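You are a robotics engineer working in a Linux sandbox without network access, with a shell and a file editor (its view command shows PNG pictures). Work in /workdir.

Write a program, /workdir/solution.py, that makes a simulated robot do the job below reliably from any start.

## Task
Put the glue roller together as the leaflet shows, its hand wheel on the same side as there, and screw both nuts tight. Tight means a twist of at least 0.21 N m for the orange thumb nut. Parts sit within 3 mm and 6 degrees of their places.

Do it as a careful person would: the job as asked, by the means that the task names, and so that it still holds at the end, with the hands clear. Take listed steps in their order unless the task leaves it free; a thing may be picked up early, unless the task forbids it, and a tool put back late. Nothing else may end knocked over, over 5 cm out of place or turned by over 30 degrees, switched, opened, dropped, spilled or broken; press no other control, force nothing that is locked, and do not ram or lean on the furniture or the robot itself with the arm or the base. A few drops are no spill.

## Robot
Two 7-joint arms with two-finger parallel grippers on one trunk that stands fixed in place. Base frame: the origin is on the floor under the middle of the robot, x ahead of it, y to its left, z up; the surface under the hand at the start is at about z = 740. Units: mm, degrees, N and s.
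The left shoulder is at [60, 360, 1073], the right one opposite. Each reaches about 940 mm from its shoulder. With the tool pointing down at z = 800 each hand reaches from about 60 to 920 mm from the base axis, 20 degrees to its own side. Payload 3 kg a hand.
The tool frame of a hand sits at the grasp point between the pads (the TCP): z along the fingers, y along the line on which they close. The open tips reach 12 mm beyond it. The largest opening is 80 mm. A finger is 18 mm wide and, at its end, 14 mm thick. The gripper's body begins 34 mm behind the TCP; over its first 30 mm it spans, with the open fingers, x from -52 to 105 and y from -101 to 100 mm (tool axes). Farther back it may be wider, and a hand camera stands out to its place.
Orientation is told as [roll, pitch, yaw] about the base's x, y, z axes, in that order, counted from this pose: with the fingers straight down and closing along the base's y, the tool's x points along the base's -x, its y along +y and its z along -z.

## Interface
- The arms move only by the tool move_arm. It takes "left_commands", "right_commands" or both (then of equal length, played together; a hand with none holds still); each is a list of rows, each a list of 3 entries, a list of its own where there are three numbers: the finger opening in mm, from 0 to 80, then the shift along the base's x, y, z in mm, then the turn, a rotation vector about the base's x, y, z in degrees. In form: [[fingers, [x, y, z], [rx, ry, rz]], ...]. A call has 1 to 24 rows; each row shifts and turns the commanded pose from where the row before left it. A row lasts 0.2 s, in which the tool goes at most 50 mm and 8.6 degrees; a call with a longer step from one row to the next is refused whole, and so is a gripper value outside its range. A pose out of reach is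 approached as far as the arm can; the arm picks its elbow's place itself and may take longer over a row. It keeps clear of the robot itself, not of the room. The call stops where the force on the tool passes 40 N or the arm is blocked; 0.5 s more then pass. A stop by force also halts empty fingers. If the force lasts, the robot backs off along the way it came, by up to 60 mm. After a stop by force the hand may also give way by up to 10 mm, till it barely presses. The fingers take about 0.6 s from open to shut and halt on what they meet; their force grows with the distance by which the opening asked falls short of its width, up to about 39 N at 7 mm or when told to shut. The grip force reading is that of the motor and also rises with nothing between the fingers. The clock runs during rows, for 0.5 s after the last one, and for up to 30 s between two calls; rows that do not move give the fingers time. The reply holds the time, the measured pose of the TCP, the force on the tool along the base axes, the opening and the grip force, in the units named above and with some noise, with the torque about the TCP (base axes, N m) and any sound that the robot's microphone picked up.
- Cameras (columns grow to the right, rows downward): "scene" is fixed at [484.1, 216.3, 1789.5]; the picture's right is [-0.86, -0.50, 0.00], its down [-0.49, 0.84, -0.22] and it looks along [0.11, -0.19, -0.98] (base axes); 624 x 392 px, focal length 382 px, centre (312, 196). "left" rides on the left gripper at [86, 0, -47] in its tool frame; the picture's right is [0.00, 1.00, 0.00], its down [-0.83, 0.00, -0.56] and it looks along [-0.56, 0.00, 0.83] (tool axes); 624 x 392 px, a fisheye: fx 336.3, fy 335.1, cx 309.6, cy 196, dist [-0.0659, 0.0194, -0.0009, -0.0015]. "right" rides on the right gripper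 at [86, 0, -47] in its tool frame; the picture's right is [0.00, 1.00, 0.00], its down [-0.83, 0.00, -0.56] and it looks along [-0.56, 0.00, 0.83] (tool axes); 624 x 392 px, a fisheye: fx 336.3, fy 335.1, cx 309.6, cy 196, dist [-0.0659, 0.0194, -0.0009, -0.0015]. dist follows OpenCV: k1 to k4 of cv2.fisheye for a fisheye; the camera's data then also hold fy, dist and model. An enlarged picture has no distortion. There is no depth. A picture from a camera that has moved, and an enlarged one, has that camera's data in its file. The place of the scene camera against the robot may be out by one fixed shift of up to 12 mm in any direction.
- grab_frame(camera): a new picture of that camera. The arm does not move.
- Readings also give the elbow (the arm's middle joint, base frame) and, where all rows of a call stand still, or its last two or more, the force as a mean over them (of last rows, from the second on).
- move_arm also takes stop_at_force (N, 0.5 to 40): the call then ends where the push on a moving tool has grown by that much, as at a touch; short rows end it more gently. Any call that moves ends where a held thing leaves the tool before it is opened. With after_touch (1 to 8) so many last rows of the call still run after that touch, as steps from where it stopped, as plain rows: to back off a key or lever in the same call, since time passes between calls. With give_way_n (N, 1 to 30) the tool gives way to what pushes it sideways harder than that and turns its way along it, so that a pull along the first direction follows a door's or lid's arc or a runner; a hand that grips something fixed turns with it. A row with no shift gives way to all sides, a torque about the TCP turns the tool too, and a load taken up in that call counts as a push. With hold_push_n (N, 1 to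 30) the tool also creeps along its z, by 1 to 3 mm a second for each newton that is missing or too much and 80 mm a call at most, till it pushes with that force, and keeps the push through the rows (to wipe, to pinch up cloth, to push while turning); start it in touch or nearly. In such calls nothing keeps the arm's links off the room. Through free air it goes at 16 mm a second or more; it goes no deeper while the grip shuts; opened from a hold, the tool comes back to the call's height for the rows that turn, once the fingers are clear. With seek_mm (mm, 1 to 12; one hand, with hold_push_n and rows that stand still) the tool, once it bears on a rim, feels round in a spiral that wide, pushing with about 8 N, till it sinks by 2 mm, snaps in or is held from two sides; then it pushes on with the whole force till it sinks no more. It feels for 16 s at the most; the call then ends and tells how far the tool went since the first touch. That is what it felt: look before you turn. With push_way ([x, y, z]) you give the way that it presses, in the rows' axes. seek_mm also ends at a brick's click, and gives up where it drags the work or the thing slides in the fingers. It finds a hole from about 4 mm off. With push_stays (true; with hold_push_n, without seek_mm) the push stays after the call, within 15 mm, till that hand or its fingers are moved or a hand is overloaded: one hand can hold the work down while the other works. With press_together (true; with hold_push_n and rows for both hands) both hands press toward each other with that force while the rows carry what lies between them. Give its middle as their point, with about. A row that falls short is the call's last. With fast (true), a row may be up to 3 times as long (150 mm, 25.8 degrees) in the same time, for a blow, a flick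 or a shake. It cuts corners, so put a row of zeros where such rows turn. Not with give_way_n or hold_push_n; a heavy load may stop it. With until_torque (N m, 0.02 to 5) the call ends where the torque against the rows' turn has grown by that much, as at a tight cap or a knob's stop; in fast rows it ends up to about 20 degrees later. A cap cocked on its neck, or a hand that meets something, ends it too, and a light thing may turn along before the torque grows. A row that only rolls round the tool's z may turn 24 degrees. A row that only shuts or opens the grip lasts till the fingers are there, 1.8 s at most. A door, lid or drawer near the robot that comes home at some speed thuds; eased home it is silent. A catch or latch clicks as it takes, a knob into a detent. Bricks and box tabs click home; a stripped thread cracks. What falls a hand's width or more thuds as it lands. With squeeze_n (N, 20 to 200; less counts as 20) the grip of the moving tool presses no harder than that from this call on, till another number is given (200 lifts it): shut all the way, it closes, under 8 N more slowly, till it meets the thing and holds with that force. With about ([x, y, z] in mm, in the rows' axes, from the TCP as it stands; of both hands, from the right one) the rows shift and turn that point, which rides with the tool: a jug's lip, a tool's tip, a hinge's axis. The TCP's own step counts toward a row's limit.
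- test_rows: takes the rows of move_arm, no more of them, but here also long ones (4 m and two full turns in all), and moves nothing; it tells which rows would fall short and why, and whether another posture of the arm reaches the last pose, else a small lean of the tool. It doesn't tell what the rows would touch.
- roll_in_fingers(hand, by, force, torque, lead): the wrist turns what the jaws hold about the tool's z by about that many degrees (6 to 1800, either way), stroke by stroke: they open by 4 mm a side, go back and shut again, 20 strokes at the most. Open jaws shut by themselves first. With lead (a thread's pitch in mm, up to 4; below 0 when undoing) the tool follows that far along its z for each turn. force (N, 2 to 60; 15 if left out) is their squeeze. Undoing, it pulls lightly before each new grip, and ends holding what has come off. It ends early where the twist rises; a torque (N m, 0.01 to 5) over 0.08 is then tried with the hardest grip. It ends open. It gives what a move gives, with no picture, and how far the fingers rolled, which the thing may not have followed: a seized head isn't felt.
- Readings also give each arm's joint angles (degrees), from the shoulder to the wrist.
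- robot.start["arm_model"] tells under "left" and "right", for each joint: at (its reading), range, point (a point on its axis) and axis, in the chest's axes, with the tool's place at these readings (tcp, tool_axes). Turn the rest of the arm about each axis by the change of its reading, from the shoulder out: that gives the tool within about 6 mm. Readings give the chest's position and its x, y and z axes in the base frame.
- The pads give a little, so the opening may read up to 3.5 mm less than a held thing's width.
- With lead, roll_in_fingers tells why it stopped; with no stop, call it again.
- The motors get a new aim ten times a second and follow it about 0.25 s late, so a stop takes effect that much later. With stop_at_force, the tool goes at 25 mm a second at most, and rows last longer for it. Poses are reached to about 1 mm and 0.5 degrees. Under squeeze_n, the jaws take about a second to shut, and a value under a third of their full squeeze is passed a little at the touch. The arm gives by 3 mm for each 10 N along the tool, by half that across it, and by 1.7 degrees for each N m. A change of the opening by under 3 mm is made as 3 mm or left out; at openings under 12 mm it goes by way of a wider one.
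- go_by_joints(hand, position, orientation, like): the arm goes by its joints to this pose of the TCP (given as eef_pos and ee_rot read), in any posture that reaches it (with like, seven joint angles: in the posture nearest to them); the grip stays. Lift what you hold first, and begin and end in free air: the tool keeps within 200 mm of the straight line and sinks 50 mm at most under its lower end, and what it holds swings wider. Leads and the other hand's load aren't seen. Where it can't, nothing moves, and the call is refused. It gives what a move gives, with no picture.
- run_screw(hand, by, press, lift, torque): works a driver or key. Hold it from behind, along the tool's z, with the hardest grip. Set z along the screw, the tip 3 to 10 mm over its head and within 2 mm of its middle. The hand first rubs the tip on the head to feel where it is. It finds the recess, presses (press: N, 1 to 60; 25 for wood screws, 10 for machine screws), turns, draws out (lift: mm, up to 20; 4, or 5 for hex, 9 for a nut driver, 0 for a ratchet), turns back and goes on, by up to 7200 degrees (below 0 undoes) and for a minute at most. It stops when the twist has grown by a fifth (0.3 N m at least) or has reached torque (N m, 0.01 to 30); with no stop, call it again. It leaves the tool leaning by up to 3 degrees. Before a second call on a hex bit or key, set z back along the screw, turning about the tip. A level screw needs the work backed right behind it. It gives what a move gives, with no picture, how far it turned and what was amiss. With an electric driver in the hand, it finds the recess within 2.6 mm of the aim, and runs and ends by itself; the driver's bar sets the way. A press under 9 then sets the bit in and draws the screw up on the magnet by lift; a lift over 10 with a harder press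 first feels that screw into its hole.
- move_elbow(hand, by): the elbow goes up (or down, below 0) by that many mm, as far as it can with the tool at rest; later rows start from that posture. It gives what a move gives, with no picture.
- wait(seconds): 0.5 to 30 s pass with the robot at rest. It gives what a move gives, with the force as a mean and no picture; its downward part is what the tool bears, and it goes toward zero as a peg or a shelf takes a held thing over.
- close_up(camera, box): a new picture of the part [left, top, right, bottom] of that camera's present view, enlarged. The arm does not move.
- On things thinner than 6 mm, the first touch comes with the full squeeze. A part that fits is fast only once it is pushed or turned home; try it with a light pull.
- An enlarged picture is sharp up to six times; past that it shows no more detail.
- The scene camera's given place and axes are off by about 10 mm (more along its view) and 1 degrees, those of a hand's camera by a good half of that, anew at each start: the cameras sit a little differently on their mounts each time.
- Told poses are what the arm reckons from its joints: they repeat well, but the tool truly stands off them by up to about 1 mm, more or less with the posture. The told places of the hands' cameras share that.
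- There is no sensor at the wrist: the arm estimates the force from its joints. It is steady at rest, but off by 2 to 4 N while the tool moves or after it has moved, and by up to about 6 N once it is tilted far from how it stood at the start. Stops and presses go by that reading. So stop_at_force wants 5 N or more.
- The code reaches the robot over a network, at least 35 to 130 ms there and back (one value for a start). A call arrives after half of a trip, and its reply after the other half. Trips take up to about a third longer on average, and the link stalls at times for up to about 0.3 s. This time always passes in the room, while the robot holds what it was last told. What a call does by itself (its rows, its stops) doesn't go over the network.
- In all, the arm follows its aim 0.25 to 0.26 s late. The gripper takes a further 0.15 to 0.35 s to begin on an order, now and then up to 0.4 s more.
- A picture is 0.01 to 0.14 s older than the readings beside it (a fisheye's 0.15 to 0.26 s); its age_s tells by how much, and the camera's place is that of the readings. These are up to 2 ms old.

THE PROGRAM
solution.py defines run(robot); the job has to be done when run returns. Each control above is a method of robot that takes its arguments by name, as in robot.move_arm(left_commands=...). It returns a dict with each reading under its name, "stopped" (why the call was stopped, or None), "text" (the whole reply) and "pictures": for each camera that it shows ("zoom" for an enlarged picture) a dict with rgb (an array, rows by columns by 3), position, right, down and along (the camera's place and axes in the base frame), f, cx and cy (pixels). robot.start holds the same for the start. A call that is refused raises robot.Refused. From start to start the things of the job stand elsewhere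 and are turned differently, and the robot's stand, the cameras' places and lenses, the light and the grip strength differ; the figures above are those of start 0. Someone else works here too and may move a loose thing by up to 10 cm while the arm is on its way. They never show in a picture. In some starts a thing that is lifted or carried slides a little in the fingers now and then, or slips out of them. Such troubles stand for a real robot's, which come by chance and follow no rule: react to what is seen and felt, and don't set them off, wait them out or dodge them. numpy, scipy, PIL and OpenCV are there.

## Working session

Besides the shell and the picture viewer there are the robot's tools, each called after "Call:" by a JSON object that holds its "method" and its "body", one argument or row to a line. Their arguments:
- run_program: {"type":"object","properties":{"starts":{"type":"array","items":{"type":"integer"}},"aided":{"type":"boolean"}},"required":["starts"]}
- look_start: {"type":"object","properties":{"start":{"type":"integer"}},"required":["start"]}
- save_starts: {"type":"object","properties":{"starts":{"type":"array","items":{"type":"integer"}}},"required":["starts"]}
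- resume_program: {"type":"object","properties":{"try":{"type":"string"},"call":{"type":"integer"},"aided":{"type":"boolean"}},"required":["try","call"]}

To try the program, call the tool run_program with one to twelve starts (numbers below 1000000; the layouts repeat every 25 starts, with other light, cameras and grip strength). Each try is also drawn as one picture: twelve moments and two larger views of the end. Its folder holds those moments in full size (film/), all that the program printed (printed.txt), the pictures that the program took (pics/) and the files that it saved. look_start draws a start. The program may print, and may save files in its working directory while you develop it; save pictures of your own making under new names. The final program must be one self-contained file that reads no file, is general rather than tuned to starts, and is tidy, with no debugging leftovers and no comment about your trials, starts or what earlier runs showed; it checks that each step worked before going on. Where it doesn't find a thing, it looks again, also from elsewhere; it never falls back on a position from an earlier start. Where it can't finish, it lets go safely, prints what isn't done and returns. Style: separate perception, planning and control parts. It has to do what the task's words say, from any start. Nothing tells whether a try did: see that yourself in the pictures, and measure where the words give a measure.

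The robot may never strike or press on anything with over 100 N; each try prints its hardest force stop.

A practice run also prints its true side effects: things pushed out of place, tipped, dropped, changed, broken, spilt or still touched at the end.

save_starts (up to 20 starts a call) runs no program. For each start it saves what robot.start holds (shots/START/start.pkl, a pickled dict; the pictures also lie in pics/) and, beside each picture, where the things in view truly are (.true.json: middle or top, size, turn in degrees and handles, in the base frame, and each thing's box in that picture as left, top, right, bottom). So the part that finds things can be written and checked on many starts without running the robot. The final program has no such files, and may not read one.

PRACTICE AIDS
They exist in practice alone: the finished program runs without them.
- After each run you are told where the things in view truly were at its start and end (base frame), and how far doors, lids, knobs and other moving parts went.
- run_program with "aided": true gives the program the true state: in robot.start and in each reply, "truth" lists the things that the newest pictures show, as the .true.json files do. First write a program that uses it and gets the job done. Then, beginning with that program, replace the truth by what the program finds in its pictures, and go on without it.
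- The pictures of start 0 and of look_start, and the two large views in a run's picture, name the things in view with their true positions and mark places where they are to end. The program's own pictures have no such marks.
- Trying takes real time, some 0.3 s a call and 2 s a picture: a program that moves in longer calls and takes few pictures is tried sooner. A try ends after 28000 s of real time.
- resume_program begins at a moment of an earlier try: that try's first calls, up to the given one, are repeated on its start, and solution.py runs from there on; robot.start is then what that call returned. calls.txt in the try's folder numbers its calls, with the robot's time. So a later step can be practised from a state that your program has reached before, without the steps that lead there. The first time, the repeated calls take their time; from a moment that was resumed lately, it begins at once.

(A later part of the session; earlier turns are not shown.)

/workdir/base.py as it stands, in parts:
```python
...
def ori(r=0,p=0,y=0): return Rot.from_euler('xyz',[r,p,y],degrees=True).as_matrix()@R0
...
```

View /workdir/tmp/a.png

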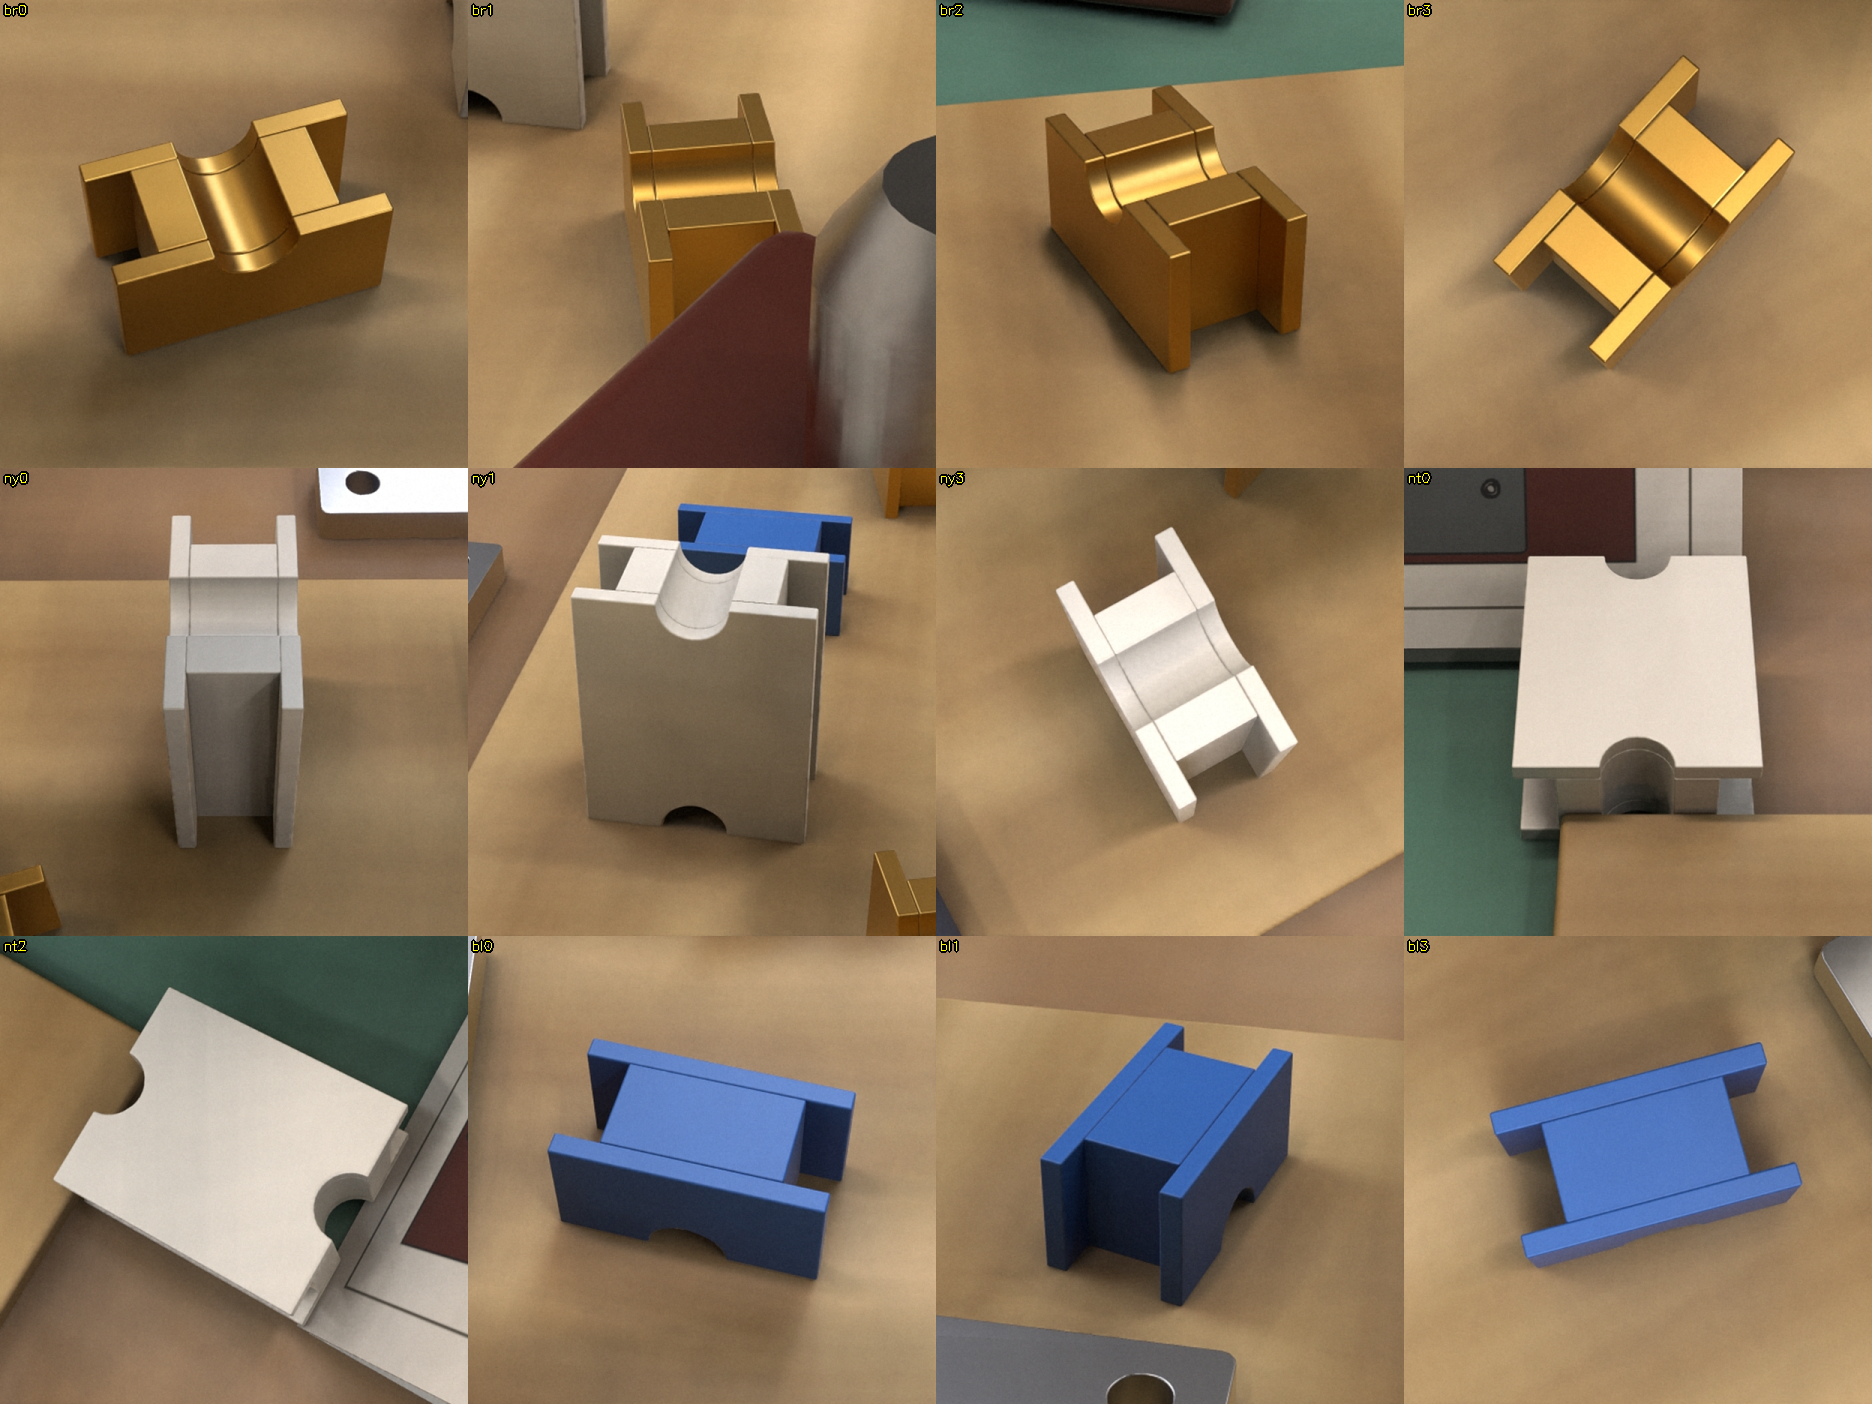

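View /workdir/tmp/b.png

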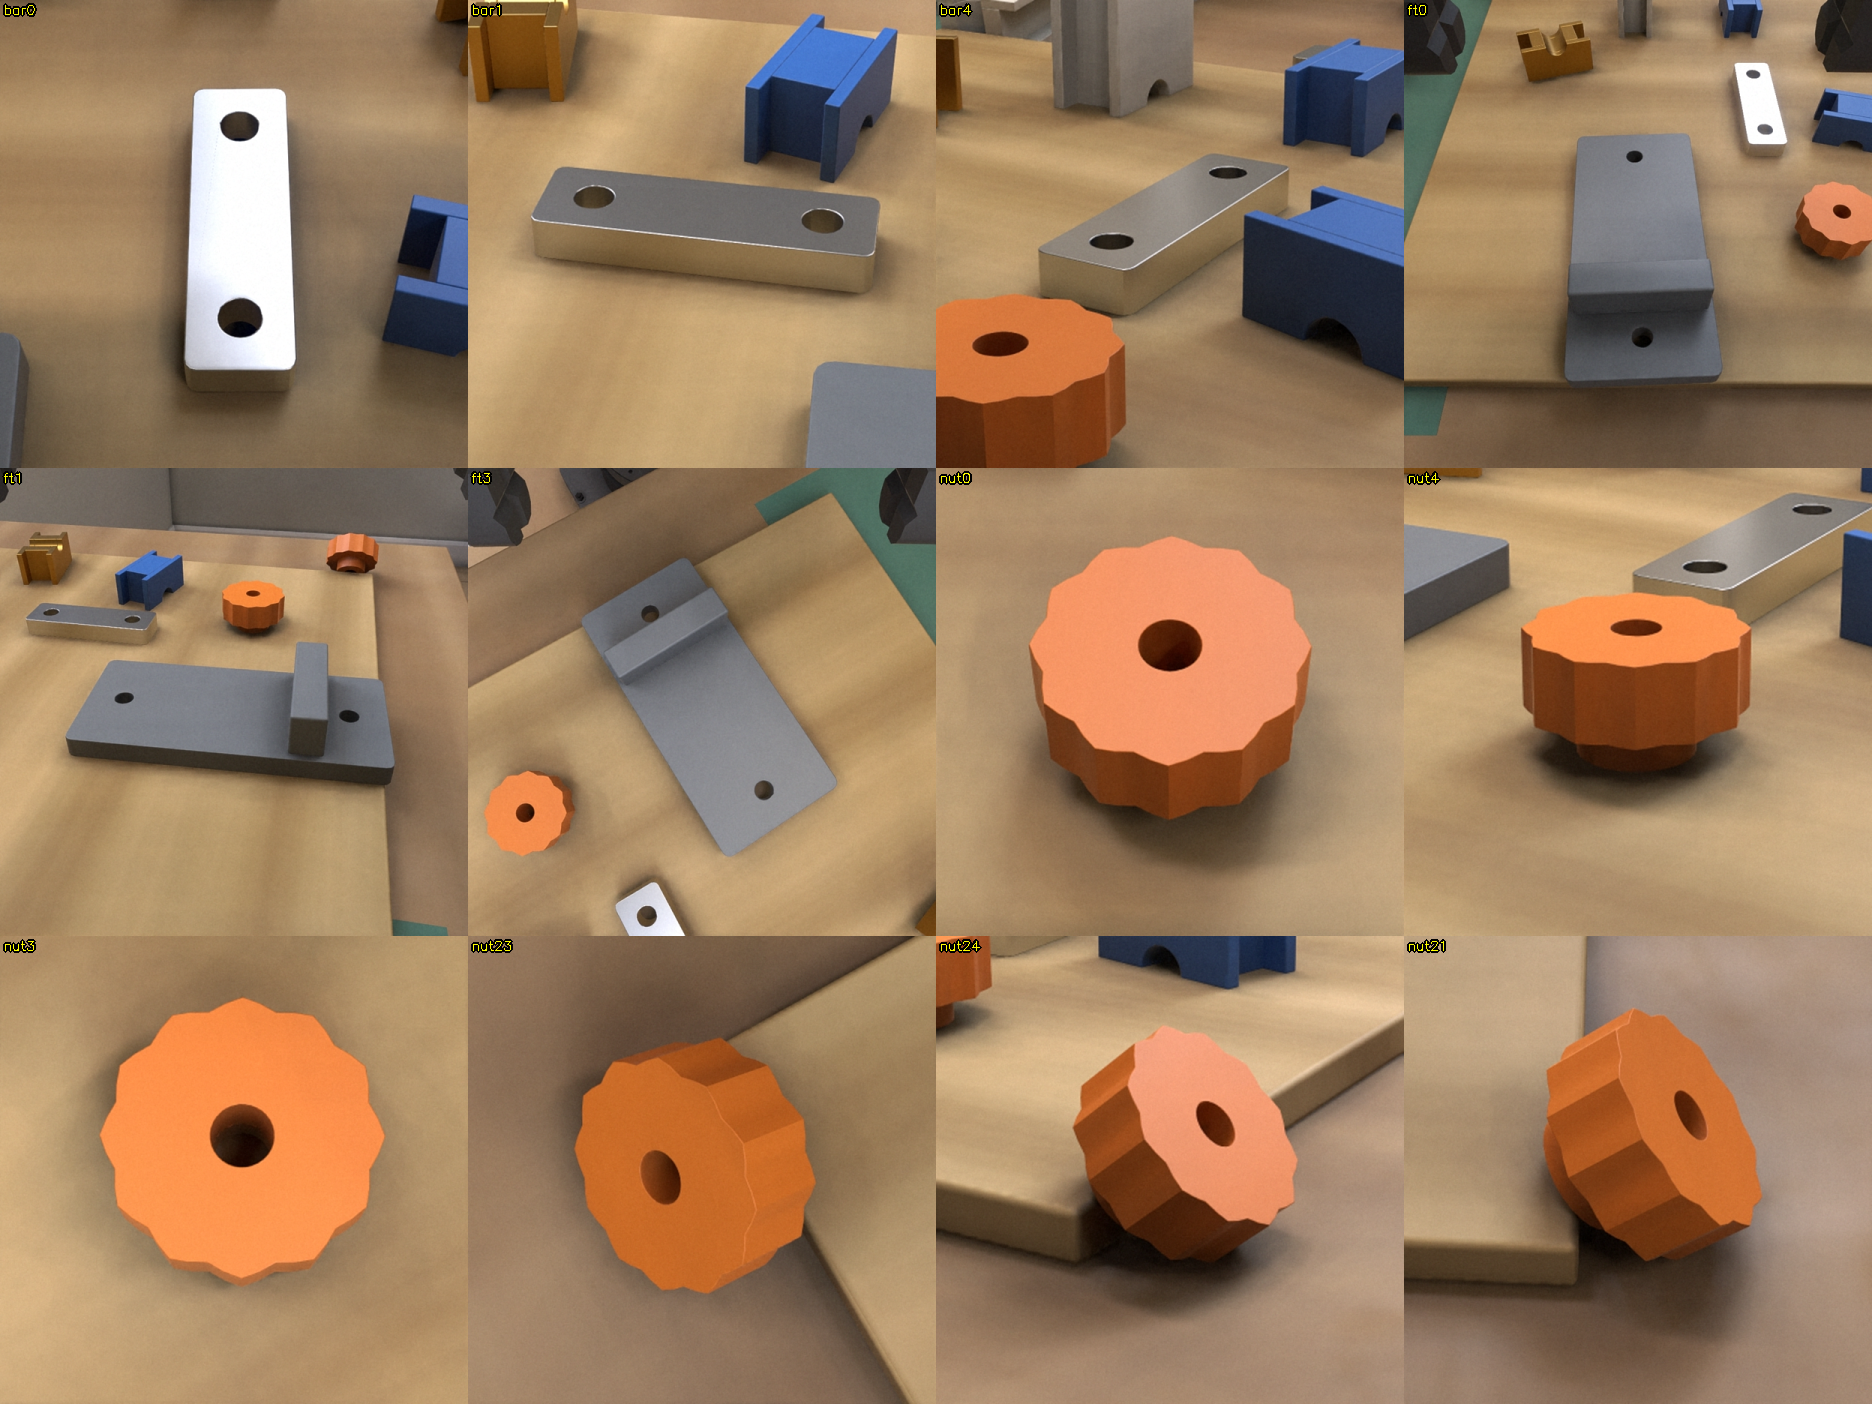

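View /workdir/tmp/c.png

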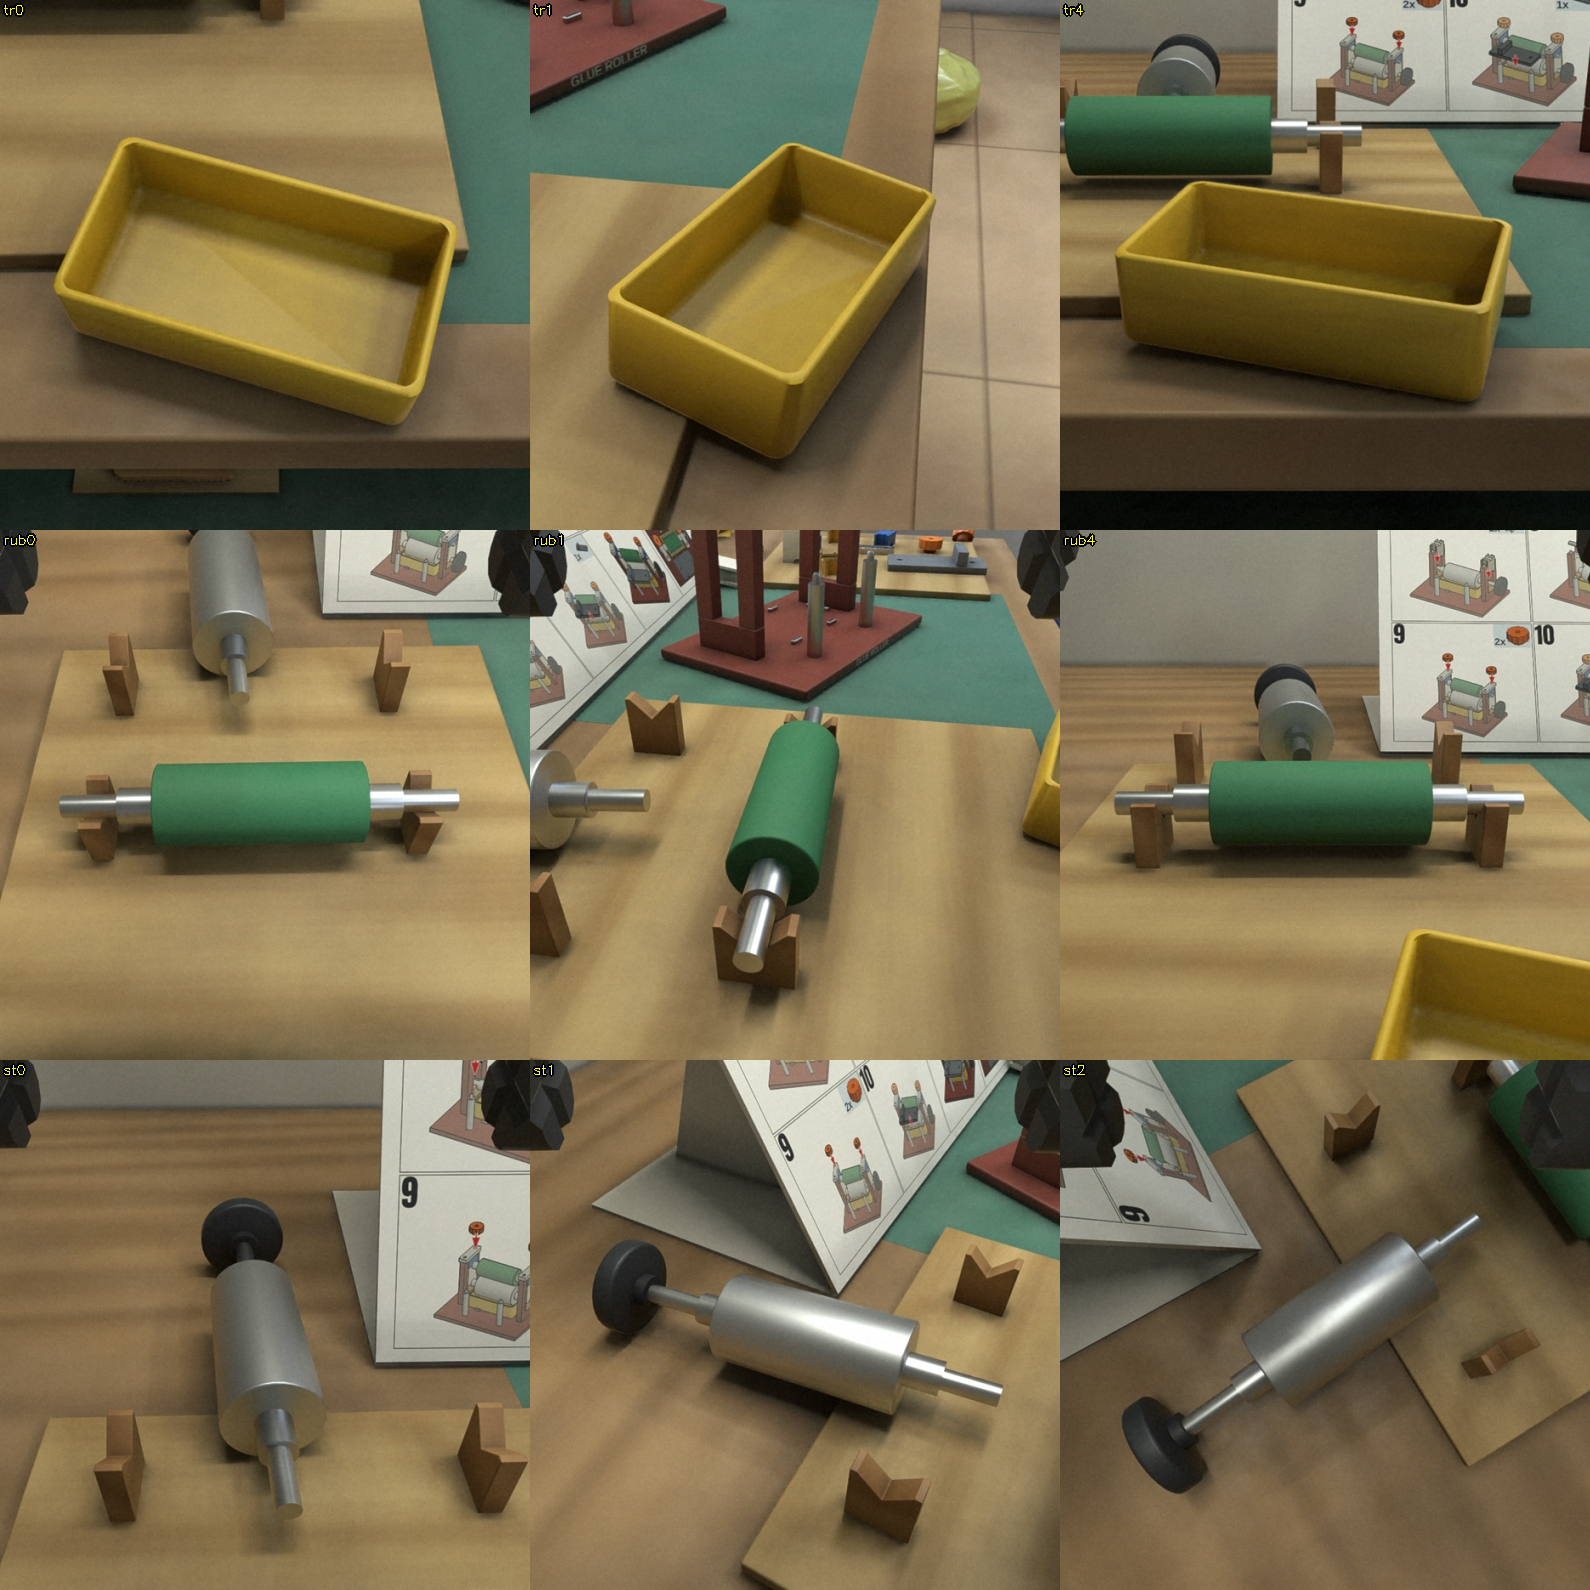

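View /workdir/tmp/d.png

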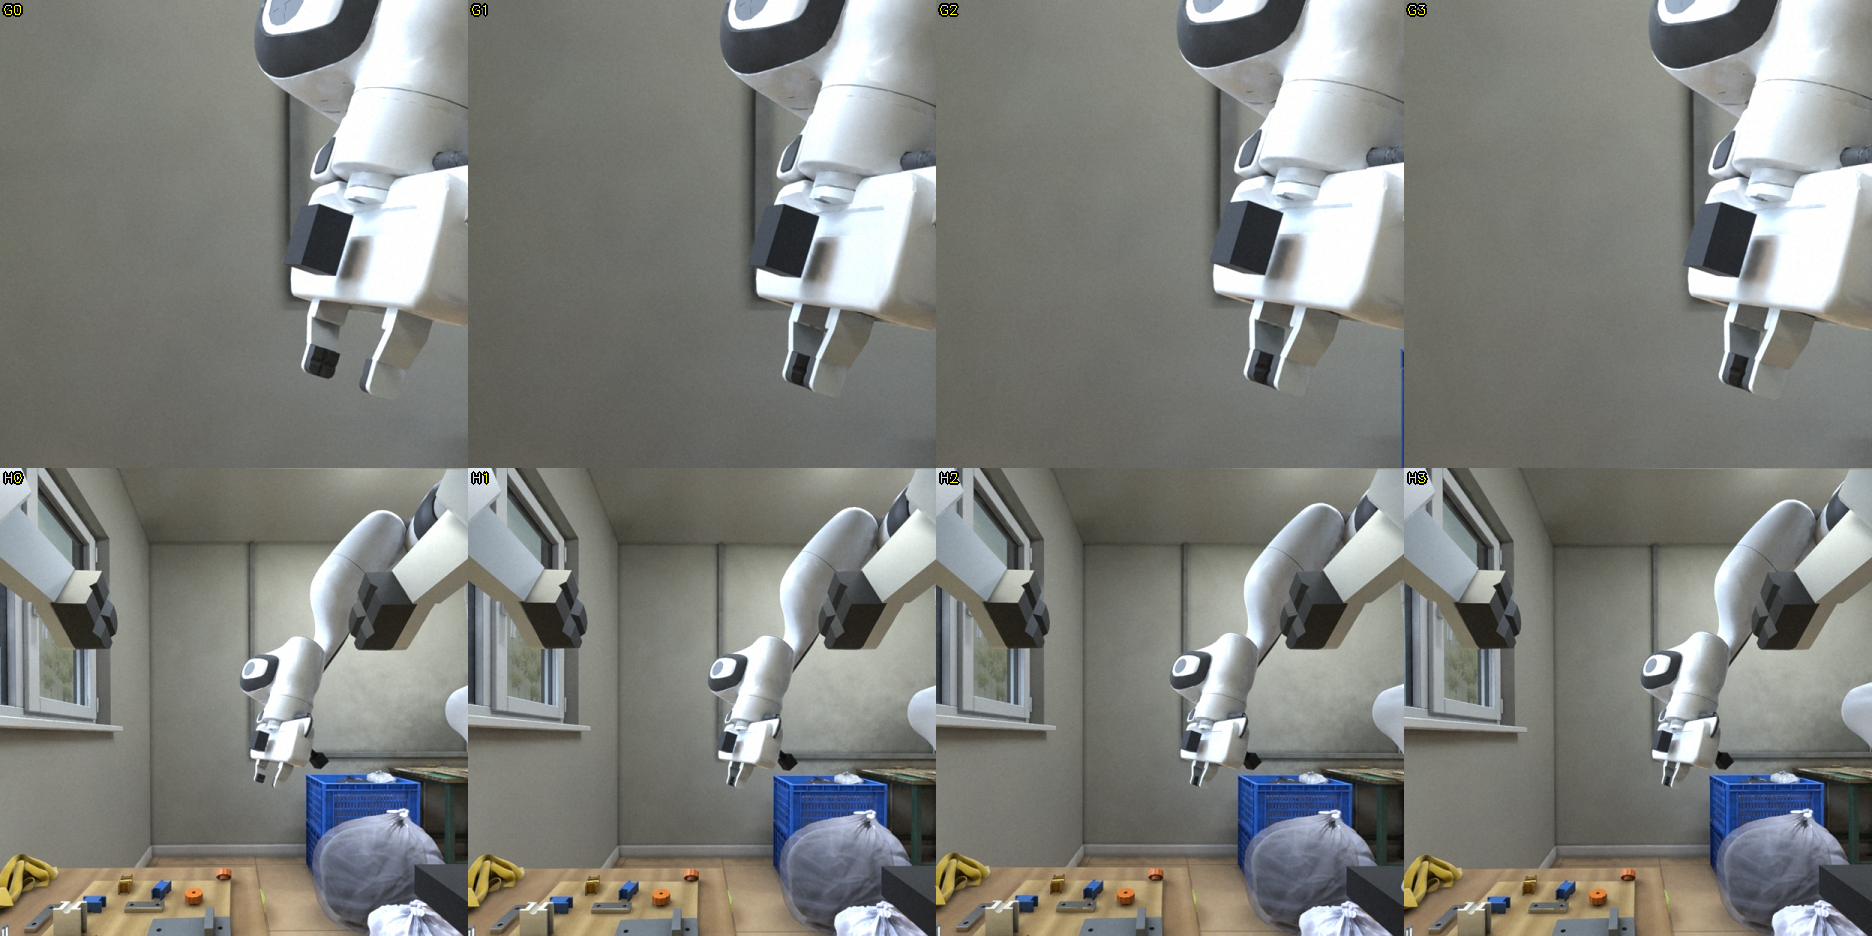

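```bash
cd /workdir; cat > tmp/q.py <<'E'
import pickle,numpy as np,sys,glob
sys.path.insert(0,'.')
from base import *
np.set_printoptions(precision=2,suppress=True,linewidth=150)
def cam(p):
    T=np.eye(4);T[:3,:3]=np.array([p['right'],p['down'],p['along']]).T;T[:3,3]=p['position'];return T
def show(T,C):
    M=np.linalg.inv(T)@C
    return np.r_[M[:3,3],Rot.from_matrix(M[:3,:3]).as_euler('zyx',degrees=True)]
for s in (0,1,2,5):
    d=pickle.load(open(f'shots/{s}/start.pkl','rb'))
    for h in('left','right'):
        T=np.eye(4);T[:3,:3]=ori(*d[h+'_ee_rot']);T[:3,3]=d[h+'_eef_pos']
        print(s,h,show(T,cam(d['pictures'][h])),d['pictures'][h]['f'],d['pictures'][h]['cx'],d['pictures'][h]['dist'])
for k in range(8):
    r=pickle.load(open(f'runs/005_start5/F{k}.pkl','rb'));T=np.eye(4);T[:3,3],T[:3,:3]=r['tcp'];print(show(T,cam(r['pictures']['zoom'])))
V={k:pickle.load(open(f'runs/005_start5/F{k}.pkl','rb'))['pictures']['zoom'] for k in range(8)}
pts={'FL':{0:(102,401),1:(88,421),2:(187,552),4:(355,581),6:(494,398),7:(84,481)},
'FR':{0:(431,551),1:(457,553),2:(510,394),4:(461,281),6:(305,145),7:(532,483)},
'BL':{2:(114,341),4:(112,465),6:(308,538)},'BR':{0:(497,337),1:(502,374),4:(274,221),6:(123,264)},
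'studL':{0:(207,132),1:(219,157),2:(122,226),4:(137,329),6:(332,500),7:(177,178)},
'studR':{0:(496,222),1:(478,193),2:(403,131),4:(293,110),6:(129,206),7:(440,178)},
'pinL':{0:(165,200),1:(177,193),2:(152,305),4:(232,377),6:(413,434),7:(160,206)},
'pinR':{0:(466,304),1:(458,239),2:(448,197),4:(368,146),6:(214,160),7:(458,206)},
'pilL':{0:(194,339),1:(197,319),2:(263,403),4:(347,403),6:(418,336),7:(215,327)},
'pilR':{0:(356,403),1:(357,359),2:(419,335),4:(406,271),6:(321,206),7:(400,326)},
'locBL':{0:(298,285),2:(231,315),4:(207,369),6:(262,417),7:(263,359)},'locFL':{0:(253,363),4:(307,409),6:(351,353),7:(254,410)},'locR':{0:(408,372),2:(375,304),4:(315,280),6:(227,271)}}
from scipy.optimize import least_squares
names=list(pts)
def res(x):
    X=np.eye(4);X[:3,3]=x[:3];X[:3,:3]=Rot.from_rotvec(x[3:6],degrees=True).as_matrix();o=[]
    for i,n in enumerate(names):
        for k,(u,v) in pts[n].items():
            q=np.linalg.inv(cam(V[k])@X)@np.r_[x[6+3*i:9+3*i],1]
            o+=[V[k]['f']*q[0]/q[2]+V[k]['cx']-(623-u),V[k]['f']*q[1]/q[2]+V[k]['cy']-(623-v)]
    return o
s=least_squares(res,np.r_[np.zeros(6),np.tile([740,-16,780],len(names))]);print(s.x[:6],np.std(s.fun))
Rz=Rot.from_euler('z',114,degrees=True).as_matrix()
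for i,n in enumerate(names):print(n,Rz@(s.x[6+3*i:9+3*i]-[740,-16,740]))
E
python3 tmp/q.py
```

```text
0 left [ 86.1   -0.05 -48.2   89.92 -34.15  -0.13] 336.3 309.6 [-0.07  0.02 -0.   -0.  ]
0 right [ 85.7    0.5  -47.3   90.   -34.18  -0.05] 336.3 309.6 [-0.07  0.02 -0.   -0.  ]
1 left [ 86.     0.2  -47.9   90.03 -34.22   0.02] 336.3 309.6 [-0.07  0.02 -0.   -0.  ]
1 right [ 85.3   -0.1  -47.5   90.   -34.24   0.04] 336.3 309.6 [-0.07  0.02 -0.   -0.  ]
2 left [ 85.5    0.15 -47.8   89.96 -34.13   0.08] 336.3 309.6 [-0.07  0.02 -0.   -0.  ]
2 right [ 85.8   -0.45 -47.6   89.99 -34.12   0.07] 336.3 309.6 [-0.07  0.02 -0.   -0.  ]
5 left [ 85.8    0.3  -47.8   89.99 -34.3   -0.08] 336.3 309.6 [-0.07  0.02 -0.   -0.  ]
5 right [ 85.5   -0.4  -47.4   89.91 -34.29  -0.12] 336.3 309.6 [-0.07  0.02 -0.   -0.  ]
[ 85.6    0.27 -47.9   89.94 -34.26  -0.1 ]
[ 85.54   0.32 -47.79  90.03 -34.3   -0.1 ]
[ 86.12   0.09 -48.1   89.9  -34.26  -0.22]
[ 85.62  -0.09 -48.3   89.95 -34.26   0.01]
[ 86.1   -0.1  -47.9   89.97 -34.15  -0.08]
[ 86.18  -0.28 -48.08  90.03 -34.17  -0.05]
[ 85.98  -0.29 -47.74  89.99 -34.13   0.04]
[ 85.66   0.25 -47.68  90.06 -34.27  -0.05]
[ 0.26  2.11 22.2  -0.69 -0.25 -0.33] 0.8373207499778287
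FL [-90.81 -63.03  14.22]
FR [ 91.04 -62.88  13.84]
BL [-91.23  63.47  13.85]
BR [90.92 63.52 13.24]
studL [-66.33  35.65 123.01]
studR [ 66.08  36.34 123.18]
pinL [-66.42  -1.8  115.55]
pinR [ 66.15  -1.98 115.74]
pilL [-38.78 -36.09  71.23]
pilR [ 38.26 -36.11  71.77]
locBL [-26.16  47.01  17.76]
locFL [-26.02 -12.2   18.38]
locR [51.84 17.27 19.34]
```

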